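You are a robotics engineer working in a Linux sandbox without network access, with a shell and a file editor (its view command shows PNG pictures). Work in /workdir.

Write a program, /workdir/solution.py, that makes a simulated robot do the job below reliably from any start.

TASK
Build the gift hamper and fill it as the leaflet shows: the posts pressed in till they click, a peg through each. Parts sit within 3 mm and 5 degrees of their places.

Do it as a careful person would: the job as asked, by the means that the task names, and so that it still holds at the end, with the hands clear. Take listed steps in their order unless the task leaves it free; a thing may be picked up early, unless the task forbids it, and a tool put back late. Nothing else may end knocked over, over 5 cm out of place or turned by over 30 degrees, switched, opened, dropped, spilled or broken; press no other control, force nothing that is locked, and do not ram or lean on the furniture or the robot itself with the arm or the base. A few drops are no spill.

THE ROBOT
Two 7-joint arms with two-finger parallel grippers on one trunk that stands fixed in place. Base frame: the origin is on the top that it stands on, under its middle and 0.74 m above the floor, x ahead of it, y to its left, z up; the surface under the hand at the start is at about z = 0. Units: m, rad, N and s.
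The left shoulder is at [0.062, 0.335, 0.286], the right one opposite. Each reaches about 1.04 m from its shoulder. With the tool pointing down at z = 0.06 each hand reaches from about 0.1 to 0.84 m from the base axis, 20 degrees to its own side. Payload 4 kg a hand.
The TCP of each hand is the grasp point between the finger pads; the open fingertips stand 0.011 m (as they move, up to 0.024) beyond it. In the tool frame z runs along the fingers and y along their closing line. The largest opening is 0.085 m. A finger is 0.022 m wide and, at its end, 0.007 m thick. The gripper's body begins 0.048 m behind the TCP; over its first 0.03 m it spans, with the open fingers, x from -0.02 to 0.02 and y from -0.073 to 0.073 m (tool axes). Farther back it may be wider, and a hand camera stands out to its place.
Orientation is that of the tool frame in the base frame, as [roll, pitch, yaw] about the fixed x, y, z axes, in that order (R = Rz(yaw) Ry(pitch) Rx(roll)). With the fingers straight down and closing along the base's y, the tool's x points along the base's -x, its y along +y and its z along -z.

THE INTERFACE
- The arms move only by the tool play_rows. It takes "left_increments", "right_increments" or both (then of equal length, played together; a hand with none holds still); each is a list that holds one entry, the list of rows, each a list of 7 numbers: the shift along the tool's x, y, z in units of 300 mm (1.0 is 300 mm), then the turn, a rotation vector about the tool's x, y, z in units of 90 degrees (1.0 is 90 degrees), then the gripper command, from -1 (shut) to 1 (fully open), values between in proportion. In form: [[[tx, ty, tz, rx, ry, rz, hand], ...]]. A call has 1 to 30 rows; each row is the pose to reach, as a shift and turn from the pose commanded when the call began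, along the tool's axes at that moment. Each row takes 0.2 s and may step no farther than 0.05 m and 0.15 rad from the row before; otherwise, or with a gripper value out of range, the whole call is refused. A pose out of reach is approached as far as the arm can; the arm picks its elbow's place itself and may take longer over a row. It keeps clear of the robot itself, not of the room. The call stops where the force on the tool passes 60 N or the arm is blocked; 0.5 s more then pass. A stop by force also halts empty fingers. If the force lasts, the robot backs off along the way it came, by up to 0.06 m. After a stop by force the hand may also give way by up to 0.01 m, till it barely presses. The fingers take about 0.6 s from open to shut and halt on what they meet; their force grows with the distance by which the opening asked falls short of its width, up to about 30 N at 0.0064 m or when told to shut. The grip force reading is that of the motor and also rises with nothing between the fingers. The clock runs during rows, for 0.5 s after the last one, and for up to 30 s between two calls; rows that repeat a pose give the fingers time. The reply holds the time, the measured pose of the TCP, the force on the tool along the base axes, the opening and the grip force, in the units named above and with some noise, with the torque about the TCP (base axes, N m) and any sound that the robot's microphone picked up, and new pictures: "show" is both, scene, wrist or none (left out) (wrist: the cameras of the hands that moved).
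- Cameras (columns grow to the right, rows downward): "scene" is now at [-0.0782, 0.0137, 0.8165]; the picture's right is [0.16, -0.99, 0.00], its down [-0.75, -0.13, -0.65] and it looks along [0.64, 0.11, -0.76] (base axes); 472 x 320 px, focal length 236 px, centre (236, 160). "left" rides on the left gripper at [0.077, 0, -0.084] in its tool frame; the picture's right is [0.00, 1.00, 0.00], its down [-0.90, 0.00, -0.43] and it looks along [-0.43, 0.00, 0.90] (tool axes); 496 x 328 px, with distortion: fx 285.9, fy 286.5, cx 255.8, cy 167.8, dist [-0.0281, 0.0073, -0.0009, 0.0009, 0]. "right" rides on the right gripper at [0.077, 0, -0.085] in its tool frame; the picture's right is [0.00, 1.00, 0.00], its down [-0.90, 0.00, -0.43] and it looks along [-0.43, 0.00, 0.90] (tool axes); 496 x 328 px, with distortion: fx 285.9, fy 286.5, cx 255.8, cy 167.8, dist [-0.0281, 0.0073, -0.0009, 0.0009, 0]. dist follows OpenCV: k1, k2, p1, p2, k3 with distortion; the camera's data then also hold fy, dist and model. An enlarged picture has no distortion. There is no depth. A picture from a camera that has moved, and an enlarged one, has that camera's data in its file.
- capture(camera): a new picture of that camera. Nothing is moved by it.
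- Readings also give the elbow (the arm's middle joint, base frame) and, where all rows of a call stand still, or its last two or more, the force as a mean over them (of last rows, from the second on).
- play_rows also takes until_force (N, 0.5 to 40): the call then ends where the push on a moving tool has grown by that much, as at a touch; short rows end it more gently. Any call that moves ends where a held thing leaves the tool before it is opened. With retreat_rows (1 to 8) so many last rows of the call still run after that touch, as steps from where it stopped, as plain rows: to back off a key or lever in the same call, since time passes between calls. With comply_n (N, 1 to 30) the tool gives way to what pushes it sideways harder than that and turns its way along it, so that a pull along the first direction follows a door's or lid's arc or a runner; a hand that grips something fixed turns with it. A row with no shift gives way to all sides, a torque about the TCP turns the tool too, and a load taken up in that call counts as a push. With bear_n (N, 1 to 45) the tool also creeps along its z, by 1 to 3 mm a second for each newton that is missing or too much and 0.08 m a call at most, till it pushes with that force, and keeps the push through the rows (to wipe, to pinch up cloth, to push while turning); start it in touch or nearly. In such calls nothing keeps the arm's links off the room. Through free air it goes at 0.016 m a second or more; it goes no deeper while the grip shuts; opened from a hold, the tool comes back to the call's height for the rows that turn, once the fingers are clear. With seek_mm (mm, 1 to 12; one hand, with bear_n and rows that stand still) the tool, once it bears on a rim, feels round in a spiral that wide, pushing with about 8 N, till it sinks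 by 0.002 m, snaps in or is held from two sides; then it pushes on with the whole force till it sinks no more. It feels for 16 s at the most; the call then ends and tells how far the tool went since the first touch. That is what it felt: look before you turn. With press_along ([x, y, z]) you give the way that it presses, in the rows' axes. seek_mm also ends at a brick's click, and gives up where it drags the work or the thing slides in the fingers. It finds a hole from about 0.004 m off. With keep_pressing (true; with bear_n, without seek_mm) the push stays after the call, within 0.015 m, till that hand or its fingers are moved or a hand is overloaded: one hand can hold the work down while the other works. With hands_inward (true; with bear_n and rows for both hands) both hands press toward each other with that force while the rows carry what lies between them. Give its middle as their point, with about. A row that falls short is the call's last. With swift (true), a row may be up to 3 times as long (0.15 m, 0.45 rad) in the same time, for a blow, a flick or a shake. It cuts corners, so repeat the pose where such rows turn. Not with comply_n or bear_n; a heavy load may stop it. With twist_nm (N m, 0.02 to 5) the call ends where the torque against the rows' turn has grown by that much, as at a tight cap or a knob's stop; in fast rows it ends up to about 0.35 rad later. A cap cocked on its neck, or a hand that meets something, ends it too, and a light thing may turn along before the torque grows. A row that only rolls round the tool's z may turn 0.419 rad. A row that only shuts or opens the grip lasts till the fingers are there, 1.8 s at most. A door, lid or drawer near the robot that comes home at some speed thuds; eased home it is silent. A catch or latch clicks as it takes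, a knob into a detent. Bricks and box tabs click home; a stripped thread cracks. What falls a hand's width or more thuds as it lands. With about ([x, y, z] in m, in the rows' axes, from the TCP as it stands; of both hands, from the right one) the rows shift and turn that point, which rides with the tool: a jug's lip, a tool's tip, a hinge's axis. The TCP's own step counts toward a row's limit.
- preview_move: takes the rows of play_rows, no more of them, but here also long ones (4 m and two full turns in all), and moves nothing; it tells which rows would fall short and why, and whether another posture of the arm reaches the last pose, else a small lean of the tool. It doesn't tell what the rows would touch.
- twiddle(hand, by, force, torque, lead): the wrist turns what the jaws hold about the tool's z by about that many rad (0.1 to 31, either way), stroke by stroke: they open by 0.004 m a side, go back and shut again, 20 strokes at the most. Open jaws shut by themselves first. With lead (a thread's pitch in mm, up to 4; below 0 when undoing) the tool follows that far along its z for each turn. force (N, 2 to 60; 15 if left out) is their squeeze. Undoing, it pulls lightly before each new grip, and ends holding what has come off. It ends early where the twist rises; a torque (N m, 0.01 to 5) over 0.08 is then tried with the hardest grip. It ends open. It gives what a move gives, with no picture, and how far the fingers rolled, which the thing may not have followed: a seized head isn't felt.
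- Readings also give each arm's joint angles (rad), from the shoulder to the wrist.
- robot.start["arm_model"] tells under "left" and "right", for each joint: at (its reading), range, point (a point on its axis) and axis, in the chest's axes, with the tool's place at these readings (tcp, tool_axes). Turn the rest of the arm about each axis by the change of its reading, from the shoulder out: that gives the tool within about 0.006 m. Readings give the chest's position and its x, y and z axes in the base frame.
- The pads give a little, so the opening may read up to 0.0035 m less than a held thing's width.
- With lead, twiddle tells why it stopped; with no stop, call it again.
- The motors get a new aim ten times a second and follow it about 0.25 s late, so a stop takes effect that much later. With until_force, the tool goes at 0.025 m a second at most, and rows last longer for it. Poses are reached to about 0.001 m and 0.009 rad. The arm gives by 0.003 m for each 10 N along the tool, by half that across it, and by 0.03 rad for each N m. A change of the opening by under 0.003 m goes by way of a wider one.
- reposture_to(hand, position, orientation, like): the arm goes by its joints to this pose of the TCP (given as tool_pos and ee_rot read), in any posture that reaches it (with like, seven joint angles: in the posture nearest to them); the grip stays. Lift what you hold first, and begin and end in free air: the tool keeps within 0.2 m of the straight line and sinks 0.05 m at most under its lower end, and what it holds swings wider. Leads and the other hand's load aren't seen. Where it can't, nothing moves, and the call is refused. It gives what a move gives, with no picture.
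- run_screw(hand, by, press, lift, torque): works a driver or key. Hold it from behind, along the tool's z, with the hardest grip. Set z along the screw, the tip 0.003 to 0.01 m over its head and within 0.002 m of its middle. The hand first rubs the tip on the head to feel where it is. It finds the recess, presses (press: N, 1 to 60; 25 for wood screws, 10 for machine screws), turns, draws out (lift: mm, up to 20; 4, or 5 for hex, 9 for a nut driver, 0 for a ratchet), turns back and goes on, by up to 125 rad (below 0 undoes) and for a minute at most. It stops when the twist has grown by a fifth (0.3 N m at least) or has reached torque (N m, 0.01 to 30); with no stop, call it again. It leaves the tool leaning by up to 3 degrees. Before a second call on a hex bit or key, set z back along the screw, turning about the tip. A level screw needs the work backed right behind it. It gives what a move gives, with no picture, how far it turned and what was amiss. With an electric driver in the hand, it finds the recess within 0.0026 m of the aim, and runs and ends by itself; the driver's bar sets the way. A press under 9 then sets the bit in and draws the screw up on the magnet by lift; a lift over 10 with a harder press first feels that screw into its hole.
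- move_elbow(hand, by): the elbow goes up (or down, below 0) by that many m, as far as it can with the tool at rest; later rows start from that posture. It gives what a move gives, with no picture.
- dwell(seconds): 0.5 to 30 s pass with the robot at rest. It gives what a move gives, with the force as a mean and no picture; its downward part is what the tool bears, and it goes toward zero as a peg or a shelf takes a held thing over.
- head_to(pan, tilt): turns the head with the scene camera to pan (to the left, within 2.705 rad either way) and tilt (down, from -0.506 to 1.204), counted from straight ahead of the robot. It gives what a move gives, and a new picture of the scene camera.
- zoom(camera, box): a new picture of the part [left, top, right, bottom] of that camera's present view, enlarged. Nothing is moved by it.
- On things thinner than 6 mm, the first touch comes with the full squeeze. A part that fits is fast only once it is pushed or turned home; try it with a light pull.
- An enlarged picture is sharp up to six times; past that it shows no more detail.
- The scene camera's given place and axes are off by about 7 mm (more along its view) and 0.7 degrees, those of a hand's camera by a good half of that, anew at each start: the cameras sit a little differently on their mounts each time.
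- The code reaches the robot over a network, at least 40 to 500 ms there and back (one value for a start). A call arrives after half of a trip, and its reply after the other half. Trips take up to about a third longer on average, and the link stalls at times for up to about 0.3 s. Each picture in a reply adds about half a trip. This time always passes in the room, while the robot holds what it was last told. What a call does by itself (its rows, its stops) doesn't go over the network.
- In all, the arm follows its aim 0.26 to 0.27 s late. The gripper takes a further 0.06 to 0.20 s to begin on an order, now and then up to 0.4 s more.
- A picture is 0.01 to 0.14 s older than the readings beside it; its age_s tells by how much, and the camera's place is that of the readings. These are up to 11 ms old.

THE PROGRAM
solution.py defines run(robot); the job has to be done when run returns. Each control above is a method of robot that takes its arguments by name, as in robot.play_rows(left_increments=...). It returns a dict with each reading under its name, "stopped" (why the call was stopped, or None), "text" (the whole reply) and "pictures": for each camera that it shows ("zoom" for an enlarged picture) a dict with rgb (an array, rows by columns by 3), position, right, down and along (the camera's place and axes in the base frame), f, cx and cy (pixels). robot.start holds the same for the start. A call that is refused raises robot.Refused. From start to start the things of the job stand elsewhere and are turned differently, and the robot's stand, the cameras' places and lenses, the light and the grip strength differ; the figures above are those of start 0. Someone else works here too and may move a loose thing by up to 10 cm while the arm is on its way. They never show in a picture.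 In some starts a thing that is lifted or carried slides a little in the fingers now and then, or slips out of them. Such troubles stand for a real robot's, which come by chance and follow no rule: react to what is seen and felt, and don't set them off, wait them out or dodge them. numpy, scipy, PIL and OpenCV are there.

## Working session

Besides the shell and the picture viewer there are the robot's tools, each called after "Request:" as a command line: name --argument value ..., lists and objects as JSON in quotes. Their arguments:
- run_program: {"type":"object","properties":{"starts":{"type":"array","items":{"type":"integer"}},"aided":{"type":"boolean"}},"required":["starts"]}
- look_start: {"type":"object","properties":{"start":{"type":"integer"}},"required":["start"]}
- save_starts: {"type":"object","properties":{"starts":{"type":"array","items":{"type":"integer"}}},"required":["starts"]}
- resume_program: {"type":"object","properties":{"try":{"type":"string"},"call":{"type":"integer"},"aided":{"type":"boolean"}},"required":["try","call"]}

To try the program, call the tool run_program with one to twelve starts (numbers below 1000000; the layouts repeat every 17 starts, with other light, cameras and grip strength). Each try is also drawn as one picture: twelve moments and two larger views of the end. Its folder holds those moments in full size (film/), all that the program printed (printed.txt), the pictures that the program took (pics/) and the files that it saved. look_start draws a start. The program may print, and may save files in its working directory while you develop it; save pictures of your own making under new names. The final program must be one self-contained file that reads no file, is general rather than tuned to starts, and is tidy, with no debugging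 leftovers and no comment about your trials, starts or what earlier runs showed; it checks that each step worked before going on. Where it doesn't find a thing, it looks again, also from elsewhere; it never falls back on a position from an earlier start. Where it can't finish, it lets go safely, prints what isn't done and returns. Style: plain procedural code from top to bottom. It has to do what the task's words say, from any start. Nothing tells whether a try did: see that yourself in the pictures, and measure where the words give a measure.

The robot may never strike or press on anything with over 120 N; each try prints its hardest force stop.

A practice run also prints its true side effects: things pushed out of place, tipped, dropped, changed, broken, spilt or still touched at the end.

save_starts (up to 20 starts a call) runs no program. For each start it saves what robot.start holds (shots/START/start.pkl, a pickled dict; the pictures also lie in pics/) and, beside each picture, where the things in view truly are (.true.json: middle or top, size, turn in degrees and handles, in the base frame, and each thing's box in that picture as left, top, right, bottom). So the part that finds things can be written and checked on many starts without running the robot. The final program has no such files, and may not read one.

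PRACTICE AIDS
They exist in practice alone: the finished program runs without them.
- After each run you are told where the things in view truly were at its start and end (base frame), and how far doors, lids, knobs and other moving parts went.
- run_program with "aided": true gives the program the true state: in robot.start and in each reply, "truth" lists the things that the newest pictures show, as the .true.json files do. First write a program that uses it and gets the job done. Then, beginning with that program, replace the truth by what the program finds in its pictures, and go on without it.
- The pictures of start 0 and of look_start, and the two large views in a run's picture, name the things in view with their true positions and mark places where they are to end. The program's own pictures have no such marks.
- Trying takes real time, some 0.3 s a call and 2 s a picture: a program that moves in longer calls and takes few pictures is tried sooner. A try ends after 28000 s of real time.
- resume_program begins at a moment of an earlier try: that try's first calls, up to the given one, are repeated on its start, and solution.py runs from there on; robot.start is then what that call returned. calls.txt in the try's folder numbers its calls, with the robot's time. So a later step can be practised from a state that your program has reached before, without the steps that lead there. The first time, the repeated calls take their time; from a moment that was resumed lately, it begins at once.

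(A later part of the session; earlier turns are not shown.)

Request:
run_program --starts '[412,413,414,415,416,417,418,419,420,421,422,423]'

```text
start 412: the program ran to its end; ended at 2096 s after 1021 calls; force stops 0; side effects: none; picture: runs/029_start412/film.png
truly, at the start (base frame, m): hamper plinth middle [0.525, 0.127, 0.008], turned -177.0 degrees; deep hamper tray middle [0.448, 0.321, 0.03], turned 172.0 degrees; shallow hamper tray middle [0.512, -0.074, 0.021], turned 72.0 degrees; long notched divider middle [0.702, 0.114, 0.02], turned 88.0 degrees; short notched divider middle [0.728, 0.113, 0.02], turned 88.0 degrees; plain divider middle [0.78, 0.112, 0.018], turned 88.0 degrees; plain divider middle [0.754, 0.112, 0.018], turned 88.0 degrees; small dark honey jar middle [0.76, 0.262, 0.021], turned -26.0 degrees; small dark honey jar middle [0.454, 0.448, 0.021], turned 76.0 degrees; small pale honey jar middle [0.596, 0.261, 0.021], turned -144.0 degrees; small pale honey jar middle [0.482, 0.517, 0.021], turned 177.0 degrees; red tea bar middle [0.72, 0.421, 0.012], turned -114.0 degrees; green tea bar middle [0.766, 0.523, 0.012], turned 62.0 degrees; blue tea bar middle [0.62, 0.587, 0.012], turned -93.0 degrees; hamper lid middle [0.56, -0.323, 0.014], turned -92.0 degrees; bamboo peg middle [0.741, -0.382, 0.005], turned 116.0 degrees
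truly, at the end (base frame, m): hamper plinth middle [0.526, 0.127, 0.008], turned -177.0 degrees; deep hamper tray middle [0.526, 0.128, 0.041], turned -177.0 degrees; shallow hamper tray middle [0.525, 0.129, 0.086], turned -177.0 degrees; long notched divider middle [0.526, 0.128, 0.035], turned 3.0 degrees; short notched divider middle [0.526, 0.128, 0.035], turned 93.0 degrees; plain divider middle [0.5, 0.128, 0.087], turned 93.0 degrees; plain divider middle [0.551, 0.13, 0.087], turned 93.0 degrees; small dark honey jar middle [0.562, 0.158, 0.041], turned 179.0 degrees; small dark honey jar middle [0.491, 0.096, 0.041], turned 102.0 degrees; small pale honey jar middle [0.488, 0.154, 0.041], turned 7.0 degrees; small pale honey jar middle [0.565, 0.1, 0.041], turned 168.0 degrees; red tea bar middle [0.576, 0.13, 0.086], turned -177.0 degrees; green tea bar middle [0.526, 0.128, 0.086], turned -177.0 degrees; blue tea bar middle [0.475, 0.125, 0.086], turned -178.0 degrees; hamper lid middle [0.525, 0.129, 0.114], turned 3.0 degrees; bamboo peg middle [0.437, 0.123, 0.175], turned 179.0 degrees
Setback with the pale jar: the pale jar is not where it was.
Setback with the pale jar: the pale jar slipped out of the fingers.
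Setback with the plain divider: the plain divider slipped out of the fingers.
Setback with the plain divider: no way was found to bring the plain divider to its place.
Setback with the plain divider: no way was found to bring the plain divider to its place.
Setback with the plain divider: no way was found to bring the plain divider to its place.
The hamper is built and filled.

start 413: the program ran to its end; ended at 1531 s after 854 calls; force stops 0; side effects: none; picture: runs/029_start413/film.png
truly, at the start (base frame, m): hamper plinth middle [0.516, 0.124, 0.008], turned 79.0 degrees; deep hamper tray middle [0.518, 0.34, 0.03], turned 90.0 degrees; shallow hamper tray middle [0.516, -0.094, 0.021], turned 96.0 degrees; long notched divider middle [0.715, 0.178, 0.02], turned 85.0 degrees; short notched divider middle [0.741, 0.176, 0.02], turned 85.0 degrees; plain divider middle [0.793, 0.171, 0.018], turned 85.0 degrees; plain divider middle [0.767, 0.173, 0.018], turned 85.0 degrees; small dark honey jar middle [0.766, 0.462, 0.021], turned 170.0 degrees; small dark honey jar middle [0.635, 0.295, 0.021], turned 57.0 degrees; small pale honey jar middle [0.797, 0.345, 0.021], turned -142.0 degrees; small pale honey jar middle [0.659, 0.372, 0.021], turned 100.0 degrees; red tea bar middle [0.7, 0.511, 0.012], turned 178.0 degrees; green tea bar middle [0.44, 0.501, 0.012], turned -179.0 degrees; blue tea bar middle [0.574, 0.529, 0.012], turned -23.0 degrees; hamper lid middle [0.528, -0.29, 0.014], turned -89.0 degrees; bamboo peg middle [0.782, -0.273, 0.005], turned 114.0 degrees
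truly, at the end (base frame, m): hamper plinth middle [0.516, 0.124, 0.008], turned 79.0 degrees; deep hamper tray middle [0.515, 0.123, 0.041], turned 79.0 degrees; shallow hamper tray middle [0.515, 0.123, 0.086], turned -101.0 degrees; long notched divider middle [0.515, 0.124, 0.035], turned 79.0 degrees; short notched divider middle [0.515, 0.123, 0.035], turned -11.0 degrees; plain divider middle [0.519, 0.148, 0.087], turned 169.0 degrees; plain divider middle [0.51, 0.098, 0.087], turned 169.0 degrees; small dark honey jar middle [0.536, 0.081, 0.041], turned 137.0 degrees; small dark honey jar middle [0.494, 0.165, 0.041], turned 69.0 degrees; small pale honey jar middle [0.549, 0.155, 0.041], turned -153.0 degrees; small pale honey jar middle [0.479, 0.092, 0.041], turned 132.0 degrees; red tea bar middle [0.505, 0.073, 0.086], turned -101.0 degrees; green tea bar middle [0.515, 0.123, 0.086], turned -101.0 degrees; blue tea bar middle [0.525, 0.173, 0.086], turned -101.0 degrees; hamper lid middle [0.514, 0.123, 0.114], turned -101.0 degrees; bamboo peg middle [0.499, 0.038, 0.175], turned -101.0 degrees
Setback with the pale jar: the pale jar is not where it was.
Setback with the rail: the rail slipped out of the fingers.
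The hamper is built and filled.

start 414: the program ran to its end; ended at 1264 s after 765 calls; force stops 0; side effects: none; picture: runs/029_start414/film.png
truly, at the start (base frame, m): hamper plinth middle [0.567, 0.132, 0.008], turned 92.0 degrees; deep hamper tray middle [0.489, 0.345, 0.03], turned 89.0 degrees; shallow hamper tray middle [0.513, -0.081, 0.021], turned 97.0 degrees; long notched divider middle [0.692, 0.164, 0.02], turned 80.0 degrees; short notched divider middle [0.717, 0.16, 0.02], turned 80.0 degrees; plain divider middle [0.768, 0.15, 0.018], turned 80.0 degrees; plain divider middle [0.743, 0.155, 0.018], turned 80.0 degrees; small dark honey jar middle [0.435, 0.166, 0.021], turned 76.0 degrees; small dark honey jar middle [0.788, 0.481, 0.021], turned -59.0 degrees; small pale honey jar middle [0.67, 0.319, 0.021], turned 14.0 degrees; small pale honey jar middle [0.746, 0.372, 0.021], turned -106.0 degrees; red tea bar middle [0.688, 0.556, 0.012], turned 174.0 degrees; green tea bar middle [0.491, 0.546, 0.012], turned -157.0 degrees; blue tea bar middle [0.656, 0.428, 0.012], turned 168.0 degrees; hamper lid middle [0.497, -0.291, 0.014], turned 98.0 degrees; bamboo peg middle [0.629, -0.248, 0.005], turned 51.0 degrees
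truly, at the end (base frame, m): hamper plinth middle [0.567, 0.133, 0.008], turned 92.0 degrees; deep hamper tray middle [0.568, 0.133, 0.041], turned -88.0 degrees; shallow hamper tray middle [0.568, 0.134, 0.086], turned 92.0 degrees; long notched divider middle [0.567, 0.133, 0.035], turned 92.0 degrees; short notched divider middle [0.567, 0.133, 0.035], turned 2.0 degrees; plain divider middle [0.567, 0.16, 0.087], turned -178.0 degrees; plain divider middle [0.569, 0.109, 0.087], turned 2.0 degrees; small dark honey jar middle [0.537, 0.17, 0.041], turned 79.0 degrees; small dark honey jar middle [0.597, 0.097, 0.041], turned -79.0 degrees; small pale honey jar middle [0.595, 0.171, 0.041], turned -7.0 degrees; small pale honey jar middle [0.54, 0.095, 0.041], turned 10.0 degrees; red tea bar middle [0.57, 0.084, 0.086], turned 91.0 degrees; green tea bar middle [0.569, 0.134, 0.086], turned -87.0 degrees; blue tea bar middle [0.567, 0.184, 0.086], turned 92.0 degrees; hamper lid middle [0.568, 0.133, 0.114], turned 92.0 degrees; bamboo peg middle [0.57, 0.043, 0.175], turned 92.0 degrees
The hamper is built and filled.

start 415: the program ran to its end; ended at 1574 s after 897 calls; force stops 0; side effects: none; picture: runs/029_start415/film.png
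truly, at the start (base frame, m): hamper plinth middle [0.513, 0.132, 0.008], turned 93.0 degrees; deep hamper tray middle [0.499, 0.353, 0.03], turned 178.0 degrees; shallow hamper tray middle [0.46, -0.118, 0.021], turned 90.0 degrees; long notched divider middle [0.64, 0.159, 0.02], turned 85.0 degrees; short notched divider middle [0.666, 0.157, 0.02], turned 85.0 degrees; plain divider middle [0.718, 0.152, 0.018], turned 85.0 degrees; plain divider middle [0.692, 0.154, 0.018], turned 85.0 degrees; small dark honey jar middle [0.649, 0.409, 0.021], turned -5.0 degrees; small dark honey jar middle [0.798, 0.272, 0.021], turned 130.0 degrees; small pale honey jar middle [0.646, 0.287, 0.021], turned -41.0 degrees; small pale honey jar middle [0.749, 0.392, 0.021], turned 170.0 degrees; red tea bar middle [0.729, 0.522, 0.012], turned 76.0 degrees; green tea bar middle [0.52, 0.492, 0.012], turned -153.0 degrees; blue tea bar middle [0.619, 0.512, 0.012], turned -178.0 degrees; hamper lid middle [0.528, -0.309, 0.014], turned 104.0 degrees; hamper handle rail middle [0.781, -0.136, 0.007], turned 98.0 degrees
truly, at the end (base frame, m): hamper plinth middle [0.513, 0.132, 0.008], turned 93.0 degrees; deep hamper tray middle [0.513, 0.133, 0.041], turned -87.0 degrees; shallow hamper tray middle [0.512, 0.134, 0.086], turned -87.0 degrees; long notched divider middle [0.512, 0.133, 0.035], turned -87.0 degrees; short notched divider middle [0.512, 0.133, 0.035], turned -177.0 degrees; plain divider middle [0.513, 0.109, 0.087], turned 3.0 degrees; plain divider middle [0.511, 0.159, 0.087], turned 3.0 degrees; small dark honey jar middle [0.482, 0.17, 0.041], turned -115.0 degrees; small dark honey jar middle [0.543, 0.098, 0.041], turned 133.0 degrees; small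 pale honey jar middle [0.486, 0.094, 0.041], turned 6.0 degrees; small pale honey jar middle [0.539, 0.173, 0.041], turned 83.0 degrees; red tea bar middle [0.516, 0.082, 0.086], turned 93.0 degrees; green tea bar middle [0.512, 0.133, 0.086], turned -86.0 degrees; blue tea bar middle [0.509, 0.183, 0.086], turned 93.0 degrees; hamper lid middle [0.511, 0.133, 0.114], turned 93.0 degrees; bamboo peg middle [0.517, 0.043, 0.175], turned 91.0 degrees
Setback with the peg: the peg is not where it was.
The hamper is built and filled.

start 416: the program ran to its end; ended at 1652 s after 798 calls; force stops 0; side effects: none; picture: runs/029_start416/film.png
truly, at the start (base frame, m): hamper plinth middle [0.532, 0.119, 0.008], turned 90.0 degrees; deep hamper tray middle [0.481, 0.375, 0.03], turned 101.0 degrees; shallow hamper tray middle [0.523, -0.12, 0.021], turned 94.0 degrees; long notched divider middle [0.691, 0.116, 0.02], turned 76.0 degrees; short notched divider middle [0.717, 0.11, 0.02], turned 76.0 degrees; plain divider middle [0.767, 0.097, 0.018], turned 76.0 degrees; plain divider middle [0.742, 0.103, 0.018], turned 76.0 degrees; small dark honey jar middle [0.761, 0.253, 0.021], turned -20.0 degrees; small dark honey jar middle [0.678, 0.262, 0.021], turned 49.0 degrees; small pale honey jar middle [0.67, 0.385, 0.021], turned 154.0 degrees; small pale honey jar middle [0.658, 0.487, 0.021], turned 165.0 degrees; red tea bar middle [0.622, 0.602, 0.012], turned 94.0 degrees; green tea bar middle [0.479, 0.565, 0.012], turned -140.0 degrees; blue tea bar middle [0.753, 0.408, 0.012], turned 12.0 degrees; hamper lid middle [0.553, -0.319, 0.014], turned 18.0 degrees; bamboo peg middle [0.699, -0.241, 0.005], turned 129.0 degrees
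truly, at the end (base frame, m): hamper plinth middle [0.532, 0.118, 0.008], turned 90.0 degrees; deep hamper tray middle [0.532, 0.118, 0.041], turned -90.0 degrees; shallow hamper tray middle [0.531, 0.118, 0.086], turned -90.0 degrees; long notched divider middle [0.531, 0.118, 0.035], turned 90.0 degrees; short notched divider middle [0.531, 0.118, 0.035], turned 0.0 degrees; plain divider middle [0.531, 0.143, 0.087], turned -180.0 degrees; plain divider middle [0.531, 0.093, 0.087], turned -180.0 degrees; small dark honey jar middle [0.56, 0.081, 0.041], turned -132.0 degrees; small dark honey jar middle [0.503, 0.155, 0.041], turned 73.0 degrees; small pale honey jar middle [0.503, 0.081, 0.041], turned 132.0 degrees; small pale honey jar middle [0.56, 0.156, 0.041], turned 53.0 degrees; red tea bar middle [0.533, 0.067, 0.086], turned 90.0 degrees; green tea bar middle [0.532, 0.118, 0.086], turned -90.0 degrees; blue tea bar middle [0.532, 0.168, 0.086], turned 91.0 degrees; hamper lid middle [0.531, 0.118, 0.114], turned 90.0 degrees; bamboo peg middle [0.532, 0.205, 0.175], turned -90.0 degrees
The hamper is built and filled.

start 417: the program ran to its end; ended at 1495 s after 830 calls; force stops 0; side effects: none; picture: runs/029_start417/film.png
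truly, at the start (base frame, m): hamper plinth middle [0.551, 0.135, 0.008], turned 87.0 degrees; deep hamper tray middle [0.437, 0.437, 0.03], turned -17.0 degrees; shallow hamper tray middle [0.523, -0.083, 0.021], turned 98.0 degrees; long notched divider middle [0.706, 0.129, 0.02], turned 86.0 degrees; short notched divider middle [0.732, 0.127, 0.02], turned 86.0 degrees; plain divider middle [0.784, 0.123, 0.018], turned 86.0 degrees; plain divider middle [0.758, 0.125, 0.018], turned 86.0 degrees; small dark honey jar middle [0.47, 0.297, 0.021], turned 44.0 degrees; small dark honey jar middle [0.385, 0.171, 0.021], turned -125.0 degrees; small pale honey jar middle [0.744, 0.323, 0.021], turned -121.0 degrees; small pale honey jar middle [0.647, 0.34, 0.021], turned -105.0 degrees; red tea bar middle [0.691, 0.563, 0.012], turned 179.0 degrees; green tea bar middle [0.412, 0.617, 0.012], turned -20.0 degrees; blue tea bar middle [0.699, 0.437, 0.012], turned 90.0 degrees; hamper lid middle [0.556, -0.326, 0.014], turned -11.0 degrees; bamboo peg middle [0.781, -0.356, 0.005], turned 50.0 degrees
truly, at the end (base frame, m): hamper plinth middle [0.551, 0.134, 0.008], turned 87.0 degrees; deep hamper tray middle [0.55, 0.135, 0.041], turned 87.0 degrees; shallow hamper tray middle [0.551, 0.134, 0.086], turned -93.0 degrees; long notched divider middle [0.55, 0.134, 0.035], turned 87.0 degrees; short notched divider middle [0.55, 0.134, 0.035], turned -3.0 degrees; plain divider middle [0.552, 0.159, 0.087], turned 177.0 degrees; plain divider middle [0.55, 0.109, 0.087], turned 177.0 degrees; small dark honey jar middle [0.525, 0.172, 0.041], turned 86.0 degrees; small dark honey jar middle [0.577, 0.095, 0.041], turned -172.0 degrees; small pale honey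 jar middle [0.52, 0.099, 0.041], turned -79.0 degrees; small pale honey jar middle [0.58, 0.171, 0.041], turned -40.0 degrees; red tea bar middle [0.549, 0.083, 0.086], turned 87.0 degrees; green tea bar middle [0.551, 0.134, 0.086], turned -93.0 degrees; blue tea bar middle [0.554, 0.184, 0.086], turned 88.0 degrees; hamper lid middle [0.552, 0.134, 0.114], turned 87.0 degrees; bamboo peg middle [0.555, 0.221, 0.175], turned -93.0 degrees
The hamper is built and filled.

start 418: the program ran to its end; ended at 1397 s after 717 calls; force stops 0; side effects: none; picture: runs/029_start418/film.png
truly, at the start (base frame, m): hamper plinth middle [0.555, 0.12, 0.008], turned 90.0 degrees; deep hamper tray middle [0.453, 0.355, 0.03], turned 161.0 degrees; shallow hamper tray middle [0.481, -0.101, 0.021], turned 103.0 degrees; long notched divider middle [0.684, 0.105, 0.02], turned 92.0 degrees; short notched divider middle [0.71, 0.106, 0.02], turned 92.0 degrees; plain divider middle [0.762, 0.108, 0.018], turned 92.0 degrees; plain divider middle [0.736, 0.107, 0.018], turned 92.0 degrees; small dark honey jar middle [0.419, 0.114, 0.021], turned 21.0 degrees; small dark honey jar middle [0.418, 0.558, 0.021], turned 25.0 degrees; small pale honey jar middle [0.8, 0.353, 0.021], turned 7.0 degrees; small pale honey jar middle [0.67, 0.274, 0.021], turned 124.0 degrees; red tea bar middle [0.692, 0.385, 0.012], turned -81.0 degrees; green tea bar middle [0.579, 0.573, 0.012], turned -52.0 degrees; blue tea bar middle [0.761, 0.564, 0.012], turned -149.0 degrees; hamper lid middle [0.463, -0.292, 0.014], turned 180.0 degrees; bamboo peg middle [0.765, -0.243, 0.005], turned 5.0 degrees
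truly, at the end (base frame, m): hamper plinth middle [0.555, 0.12, 0.008], turned 90.0 degrees; deep hamper tray middle [0.556, 0.12, 0.041], turned -90.0 degrees; shallow hamper tray middle [0.556, 0.121, 0.086], turned -90.0 degrees; long notched divider middle [0.556, 0.12, 0.035], turned 90.0 degrees; short notched divider middle [0.556, 0.12, 0.035], turned 0.0 degrees; plain divider middle [0.789, 0.238, 0.002], turned 96.0 degrees; plain divider middle [0.557, 0.096, 0.087], turned 180.0 degrees; small dark honey jar middle [0.526, 0.157, 0.041], turned 42.0 degrees; small dark honey jar middle [0.584, 0.084, 0.041], turned 3.0 degrees; small pale honey jar middle [0.584, 0.159, 0.041], turned 8.0 degrees; small pale honey jar middle [0.526, 0.083, 0.041], turned 57.0 degrees; red tea bar middle [0.692, 0.385, 0.012], turned -81.0 degrees; green tea bar middle [0.579, 0.573, 0.012], turned -52.0 degrees; blue tea bar middle [0.761, 0.564, 0.012], turned -149.0 degrees; hamper lid middle [0.463, -0.292, 0.014], turned 180.0 degrees; bamboo peg middle [0.682, -0.308, 0.005], turned -52.0 degrees
Setback with the dark jar: the dark jar is not where it was.
Setback with the plain divider: the plain divider slipped out of the fingers.
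Setback with the plain divider: the fingers did not close on the plain divider.
Setback with the plain divider: the fingers did not close on the plain divider.
Setback with the plain divider: the fingers did not close on the plain divider.
Setback with the plain divider: the fingers did not close on the plain divider.
Setback with the plain divider: the fingers did not close on the plain divider.
Setback with the plain divider: the fingers did not close on the plain divider.
Setback with the plain divider: no way was found to bring the plain divider to its place.
Not done: plain divider, red bar, green bar, blue bar, lid, post, post, rail, peg, peg.

start 419: the program crashed; ended at 2310 s after 1222 calls; force stops 0; side effects: none; picture: runs/029_start419/film.png
truly, at the start (base frame, m): hamper plinth middle [0.573, 0.13, 0.008], turned 88.0 degrees; deep hamper tray middle [0.462, 0.352, 0.03], turned 88.0 degrees; shallow hamper tray middle [0.493, -0.085, 0.021], turned -178.0 degrees; long notched divider middle [0.693, 0.107, 0.02], turned 87.0 degrees; short notched divider middle [0.719, 0.105, 0.02], turned 87.0 degrees; plain divider middle [0.771, 0.103, 0.018], turned 87.0 degrees; plain divider middle [0.745, 0.104, 0.018], turned 87.0 degrees; small dark honey jar middle [0.662, 0.293, 0.021], turned 67.0 degrees; small dark honey jar middle [0.761, 0.356, 0.021], turned -49.0 degrees; small pale honey jar middle [0.789, 0.261, 0.021], turned -36.0 degrees; small pale honey jar middle [0.674, 0.617, 0.021], turned 42.0 degrees; red tea bar middle [0.692, 0.471, 0.012], turned 138.0 degrees; green tea bar middle [0.395, 0.519, 0.012], turned -170.0 degrees; blue tea bar middle [0.495, 0.563, 0.012], turned 0.0 degrees; hamper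 lid middle [0.606, -0.313, 0.014], turned 165.0 degrees; bamboo peg middle [0.766, -0.301, 0.005], turned -12.0 degrees
truly, at the end (base frame, m): hamper plinth middle [0.573, 0.131, 0.008], turned 88.0 degrees; deep hamper tray middle [0.573, 0.131, 0.041], turned 88.0 degrees; shallow hamper tray middle [0.573, 0.131, 0.086], turned -92.0 degrees; long notched divider middle [0.573, 0.131, 0.035], turned -92.0 degrees; short notched divider middle [0.574, 0.132, 0.035], turned -2.0 degrees; plain divider middle [0.574, 0.156, 0.087], turned 178.0 degrees; plain divider middle [0.572, 0.106, 0.087], turned 178.0 degrees; small dark honey jar middle [0.547, 0.169, 0.041], turned -52.0 degrees; small dark honey jar middle [0.6, 0.093, 0.041], turned -74.0 degrees; small pale honey jar middle [0.603, 0.167, 0.041], turned -38.0 degrees; small pale honey jar middle [0.543, 0.094, 0.041], turned -28.0 degrees; red tea bar middle [0.573, 0.08, 0.086], turned 89.0 degrees; green tea bar middle [0.574, 0.13, 0.086], turned -92.0 degrees; blue tea bar middle [0.576, 0.181, 0.086], turned -92.0 degrees; hamper lid middle [0.573, 0.13, 0.114], turned -92.0 degrees; hamper handle rail middle [0.632, -0.071, 0.007], turned 165.0 degrees
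Setback with the deep tray: the deep tray slipped out of the fingers.
Setback with the long divider: the long divider is not seen in its place.
Setback with the long divider: the long divider is not seen in its place.
Setback with the long divider: the long divider is not seen in its place.
Setback with the long divider: the long divider is not seen in its place.
Setback with the short divider: the short divider did not go in.
Setback with the rail: the rail slipped out of the fingers.
solution.py:953: RuntimeWarning: invalid value encountered in cast
  places = np.clip(np.float32(view["f"]) * slopes + np.float32(view["middle"] + 0.5), 0, None).astype(np.int32)
Traceback (most recent call last):
  File "solution.py", line 2356, in run
    while to_do and persist(robot, to_do[0]):
                    ~~~~~~~^^^^^^^^^^^^^^^^^
  File "solution.py", line 2331, in persist
    recover(robot, attempt - 1)
    ~~~~~~~^^^^^^^^^^^^^^^^^^^^
  File "solution.py", line 2304, in recover
    survey(robot, LOOKOUTS[attempt % 2])
    ~~~~~~^^^^^^^^^^^^^^^^^^^^^^^^^^^^^^
  File "solution.py", line 1601, in survey
    hunt(robot, part, views)
    ~~~~^^^^^^^^^^^^^^^^^^^^
  File "solution.py", line 1652, in hunt
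    place, merit = locate(kind, close, spot[:2] + [[-0.12], [0.12]], scenery(part), hints + [guess])
                   ~~~~~~^^^^^^^^^^^^^^^^^^^^^^^^^^^^^^^^^^^^^^^^^^^^^^^^^^^^^^^^^^^^^^^^^^^^^^^^^^^
  File "solution.py", line 1027, in locate
    found.append(best_of(edge_merits(kind, clues, turns, shifts, 40, 5) + 0.25 * colours, 24, turns, shifts))
                         ~~~~~~~~~~~^^^^^^^^^^^^^^^^^^^^^^^^^^^^^^^^^^^
  File "solution.py", line 977, in edge_merits
    slopes, rows, columns, shown = seen_at(clue, turns, shifts, points)
                                   ~~~~~~~^^^^^^^^^^^^^^^^^^^^^^^^^^^^^
  File "solution.py", line 956, in seen_at
    return slopes, rows, columns, inside & (seen[..., 2] < clue["depth"][rows, columns] + 0.003)
                                                           ~~~~~~~~~~~~~^^^^^^^^^^^^^^^
IndexError: index -2147483648 is out of bounds for axis 1 with size 496

start 420: the program ran to its end; ended at 1411 s after 813 calls; force stops 0; side effects: none; picture: runs/029_start420/film.png
truly, at the start (base frame, m): hamper plinth middle [0.573, 0.113, 0.008], turned 91.0 degrees; deep hamper tray middle [0.441, 0.353, 0.03], turned 24.0 degrees; shallow hamper tray middle [0.535, -0.119, 0.021], turned 90.0 degrees; long notched divider middle [0.708, 0.112, 0.02], turned 81.0 degrees; short notched divider middle [0.734, 0.107, 0.02], turned 81.0 degrees; plain divider middle [0.785, 0.099, 0.018], turned 81.0 degrees; plain divider middle [0.76, 0.103, 0.018], turned 81.0 degrees; small dark honey jar middle [0.758, 0.478, 0.021], turned 73.0 degrees; small dark honey jar middle [0.628, 0.35, 0.021], turned 35.0 degrees; small pale honey jar middle [0.61, 0.491, 0.021], turned -15.0 degrees; small pale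 honey jar middle [0.409, 0.198, 0.021], turned 55.0 degrees; red tea bar middle [0.372, 0.537, 0.012], turned 170.0 degrees; green tea bar middle [0.753, 0.33, 0.012], turned 35.0 degrees; blue tea bar middle [0.676, 0.609, 0.012], turned -113.0 degrees; hamper lid middle [0.555, -0.308, 0.014], turned 16.0 degrees; bamboo peg middle [0.726, -0.248, 0.005], turned 100.0 degrees
truly, at the end (base frame, m): hamper plinth middle [0.573, 0.112, 0.008], turned 92.0 degrees; deep hamper tray middle [0.574, 0.111, 0.041], turned 92.0 degrees; shallow hamper tray middle [0.574, 0.111, 0.086], turned -88.0 degrees; long notched divider middle [0.574, 0.111, 0.035], turned 92.0 degrees; short notched divider middle [0.574, 0.111, 0.035], turned 2.0 degrees; plain divider middle [0.573, 0.136, 0.087], turned -178.0 degrees; plain divider middle [0.575, 0.085, 0.087], turned -178.0 degrees; small dark honey jar middle [0.604, 0.075, 0.041], turned 97.0 degrees; small dark honey jar middle [0.544, 0.148, 0.041], turned 82.0 degrees; small pale honey jar middle [0.6, 0.15, 0.041], turned 32.0 degrees; small pale honey jar middle [0.546, 0.073, 0.041], turned 79.0 degrees; red tea bar middle [0.576, 0.06, 0.086], turned 92.0 degrees; green tea bar middle [0.573, 0.112, 0.086], turned 92.0 degrees; blue tea bar middle [0.573, 0.163, 0.086], turned -88.0 degrees; hamper lid middle [0.573, 0.111, 0.114], turned -88.0 degrees; bamboo peg middle [0.576, 0.024, 0.175], turned 92.0 degrees
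The hamper is built and filled.

start 421: the program ran to its end; ended at 1734 s after 911 calls; force stops 0; side effects: none; picture: runs/029_start421/film.png
truly, at the start (base frame, m): hamper plinth middle [0.538, 0.12, 0.008], turned 94.0 degrees; deep hamper tray middle [0.544, 0.328, 0.03], turned 92.0 degrees; shallow hamper tray middle [0.509, -0.167, 0.021], turned 82.0 degrees; long notched divider middle [0.681, 0.113, 0.02], turned 100.0 degrees; short notched divider middle [0.706, 0.118, 0.02], turned 100.0 degrees; plain divider middle [0.758, 0.127, 0.018], turned 100.0 degrees; plain divider middle [0.732, 0.122, 0.018], turned 100.0 degrees; small dark honey jar middle [0.666, 0.312, 0.021], turned 59.0 degrees; small dark honey jar middle [0.789, 0.542, 0.021], turned 59.0 degrees; small pale honey jar middle [0.771, 0.248, 0.021], turned 51.0 degrees; small pale honey jar middle [0.403, 0.522, 0.021], turned -110.0 degrees; red tea bar middle [0.695, 0.442, 0.012], turned 171.0 degrees; green tea bar middle [0.579, 0.459, 0.012], turned -104.0 degrees; blue tea bar middle [0.525, 0.591, 0.012], turned -41.0 degrees; hamper lid middle [0.548, -0.334, 0.014], turned 1.0 degrees; bamboo peg middle [0.747, -0.307, 0.005], turned 93.0 degrees
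truly, at the end (base frame, m): hamper plinth middle [0.538, 0.12, 0.008], turned 95.0 degrees; deep hamper tray middle [0.538, 0.12, 0.041], turned 95.0 degrees; shallow hamper tray middle [0.537, 0.121, 0.086], turned -85.0 degrees; long notched divider middle [0.538, 0.12, 0.035], turned 95.0 degrees; short notched divider middle [0.538, 0.12, 0.035], turned 5.0 degrees; plain divider middle [0.535, 0.146, 0.087], turned -175.0 degrees; plain divider middle [0.54, 0.095, 0.087], turned -175.0 degrees; small dark honey jar middle [0.505, 0.155, 0.041], turned 122.0 degrees; small dark honey jar middle [0.569, 0.086, 0.041], turned 174.0 degrees; small pale honey jar middle [0.512, 0.081, 0.041], turned -150.0 degrees; red tea bar middle [0.541, 0.07, 0.086], turned 95.0 degrees; green tea bar middle [0.537, 0.12, 0.086], turned -85.0 degrees; blue tea bar middle [0.532, 0.171, 0.086], turned -85.0 degrees; hamper lid middle [0.538, 0.12, 0.114], turned 95.0 degrees; bamboo peg middle [0.545, 0.032, 0.175], turned -86.0 degrees; bamboo peg middle [0.531, 0.206, 0.175], turned 95.0 degrees
Setback with the dark jar: the dark jar slipped out of the fingers.
The hamper is built and filled.

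start 422: the program ran to its end; ended at 1545 s after 880 calls; force stops 0; side effects: none; picture: runs/029_start422/film.png
truly, at the start (base frame, m): hamper plinth middle [0.511, 0.138, 0.008], turned 177.0 degrees; deep hamper tray middle [0.443, 0.33, 0.03], turned -178.0 degrees; shallow hamper tray middle [0.498, -0.07, 0.021], turned -101.0 degrees; long notched divider middle [0.655, 0.095, 0.02], turned 91.0 degrees; short notched divider middle [0.681, 0.096, 0.02], turned 91.0 degrees; plain divider middle [0.733, 0.096, 0.018], turned 91.0 degrees; plain divider middle [0.707, 0.096, 0.018], turned 91.0 degrees; small dark honey jar middle [0.605, 0.338, 0.021], turned 75.0 degrees; small dark honey jar middle [0.8, 0.276, 0.021], turned -6.0 degrees; small pale honey jar middle [0.709, 0.247, 0.021], turned 110.0 degrees; small pale honey jar middle [0.745, 0.557, 0.021], turned 133.0 degrees; red tea bar middle [0.714, 0.386, 0.012], turned -141.0 degrees; green tea bar middle [0.476, 0.565, 0.012], turned -10.0 degrees; blue tea bar middle [0.604, 0.507, 0.012], turned -4.0 degrees; hamper lid middle [0.543, -0.308, 0.014], turned 82.0 degrees; hamper handle rail middle [0.796, -0.094, 0.007], turned -96.0 degrees
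truly, at the end (base frame, m): hamper plinth middle [0.51, 0.138, 0.008], turned 177.0 degrees; deep hamper tray middle [0.509, 0.139, 0.041], turned 177.0 degrees; shallow hamper tray middle [0.509, 0.139, 0.086], turned -3.0 degrees; long notched divider middle [0.509, 0.139, 0.035], turned -3.0 degrees; short notched divider middle [0.509, 0.139, 0.035], turned -93.0 degrees; small pale honey jar middle [0.473, 0.169, 0.041], turned 17.0 degrees; red tea bar middle [0.56, 0.135, 0.086], turned 177.0 degrees; green tea bar middle [0.509, 0.139, 0.086], turned 177.0 degrees; blue tea bar middle [0.459, 0.141, 0.086], turned -3.0 degrees; hamper lid middle [0.509, 0.139, 0.114], turned -2.0 degrees; bamboo peg middle [0.421, 0.142, 0.175], turned -4.0 degrees; hamper handle rail middle [0.51, 0.139, 0.163], turned -3.0 degrees; hamper post middle [0.422, 0.142, 0.097], turned 178.0 degrees; hamper post middle [0.598, 0.134, 0.097], turned -3.0 degrees; hamper leaflet middle [0.297, -0.19, 0.133], turned 91.0 degrees; travel cup middle [0.53, 0.869, 0.015], turned 90.0 degrees
The hamper is built and filled.

start 423: the program ran to its end; ended at 1827 s after 932 calls; force stops 0; side effects: none; picture: runs/029_start423/film.png
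truly, at the start (base frame, m): hamper plinth middle [0.572, 0.131, 0.008], turned 87.0 degrees; deep hamper tray middle [0.505, 0.343, 0.03], turned 91.0 degrees; shallow hamper tray middle [0.501, -0.086, 0.021], turned 104.0 degrees; long notched divider middle [0.685, 0.108, 0.02], turned 93.0 degrees; short notched divider middle [0.711, 0.11, 0.02], turned 93.0 degrees; plain divider middle [0.763, 0.112, 0.018], turned 93.0 degrees; plain divider middle [0.737, 0.111, 0.018], turned 93.0 degrees; small dark honey jar middle [0.662, 0.434, 0.021], turned 80.0 degrees; small dark honey jar middle [0.63, 0.295, 0.021], turned -89.0 degrees; small pale honey jar middle [0.728, 0.245, 0.021], turned 119.0 degrees; small pale honey jar middle [0.741, 0.347, 0.021], turned 5.0 degrees; red tea bar middle [0.741, 0.549, 0.012], turned 31.0 degrees; green tea bar middle [0.449, 0.531, 0.012], turned -135.0 degrees; blue tea bar middle [0.583, 0.546, 0.012], turned -159.0 degrees; hamper lid middle [0.546, -0.301, 0.014], turned 100.0 degrees; bamboo peg middle [0.714, -0.276, 0.005], turned -122.0 degrees
truly, at the end (base frame, m): hamper plinth middle [0.572, 0.13, 0.008], turned 87.0 degrees; deep hamper tray middle [0.571, 0.13, 0.041], turned -93.0 degrees; shallow hamper tray middle [0.571, 0.13, 0.086], turned 87.0 degrees; long notched divider middle [0.571, 0.13, 0.035], turned -93.0 degrees; short notched divider middle [0.571, 0.13, 0.035], turned -3.0 degrees; plain divider middle [0.572, 0.155, 0.087], turned 177.0 degrees; plain divider middle [0.57, 0.105, 0.087], turned 177.0 degrees; small dark honey jar middle [0.598, 0.091, 0.041], turned 144.0 degrees; small dark honey jar middle [0.544, 0.168, 0.041], turned -160.0 degrees; small pale honey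 jar middle [0.54, 0.094, 0.041], turned 161.0 degrees; small pale honey jar middle [0.601, 0.165, 0.041], turned -65.0 degrees; red tea bar middle [0.569, 0.079, 0.086], turned -93.0 degrees; green tea bar middle [0.571, 0.129, 0.086], turned -93.0 degrees; blue tea bar middle [0.573, 0.179, 0.086], turned 86.0 degrees; hamper lid middle [0.57, 0.13, 0.114], turned 87.0 degrees; bamboo peg middle [0.567, 0.042, 0.175], turned -93.0 degrees
Setback with the red bar: the red bar is not where it was.
The hamper is built and filled.
```

```bash
cd /workdir; ls; wc -l src/*; ls runs | tail -15
```

```text
__pycache__
acc.pkl
dev
mk.sh
mont.py
pics
runs
shots
solution.py
src
start0
tr.py
    92 src/10_geometry.py
   164 src/20_arm.py
   169 src/30_shapes.py
   276 src/40_vision.py
    84 src/50_finding.py
   104 src/55_detect.py
   180 src/57_locate.py
   130 src/60_clear.py
   284 src/65_plan.py
    46 src/68_steps.py
   323 src/70_sight.py
   350 src/80_handle.py
   159 src/90_main.py
  2361 total
028_start409
028_start410
028_start411
029_start412
029_start413
029_start414
029_start415
029_start416
029_start417
029_start418
029_start419
029_start420
029_start421
029_start422
029_start423
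```

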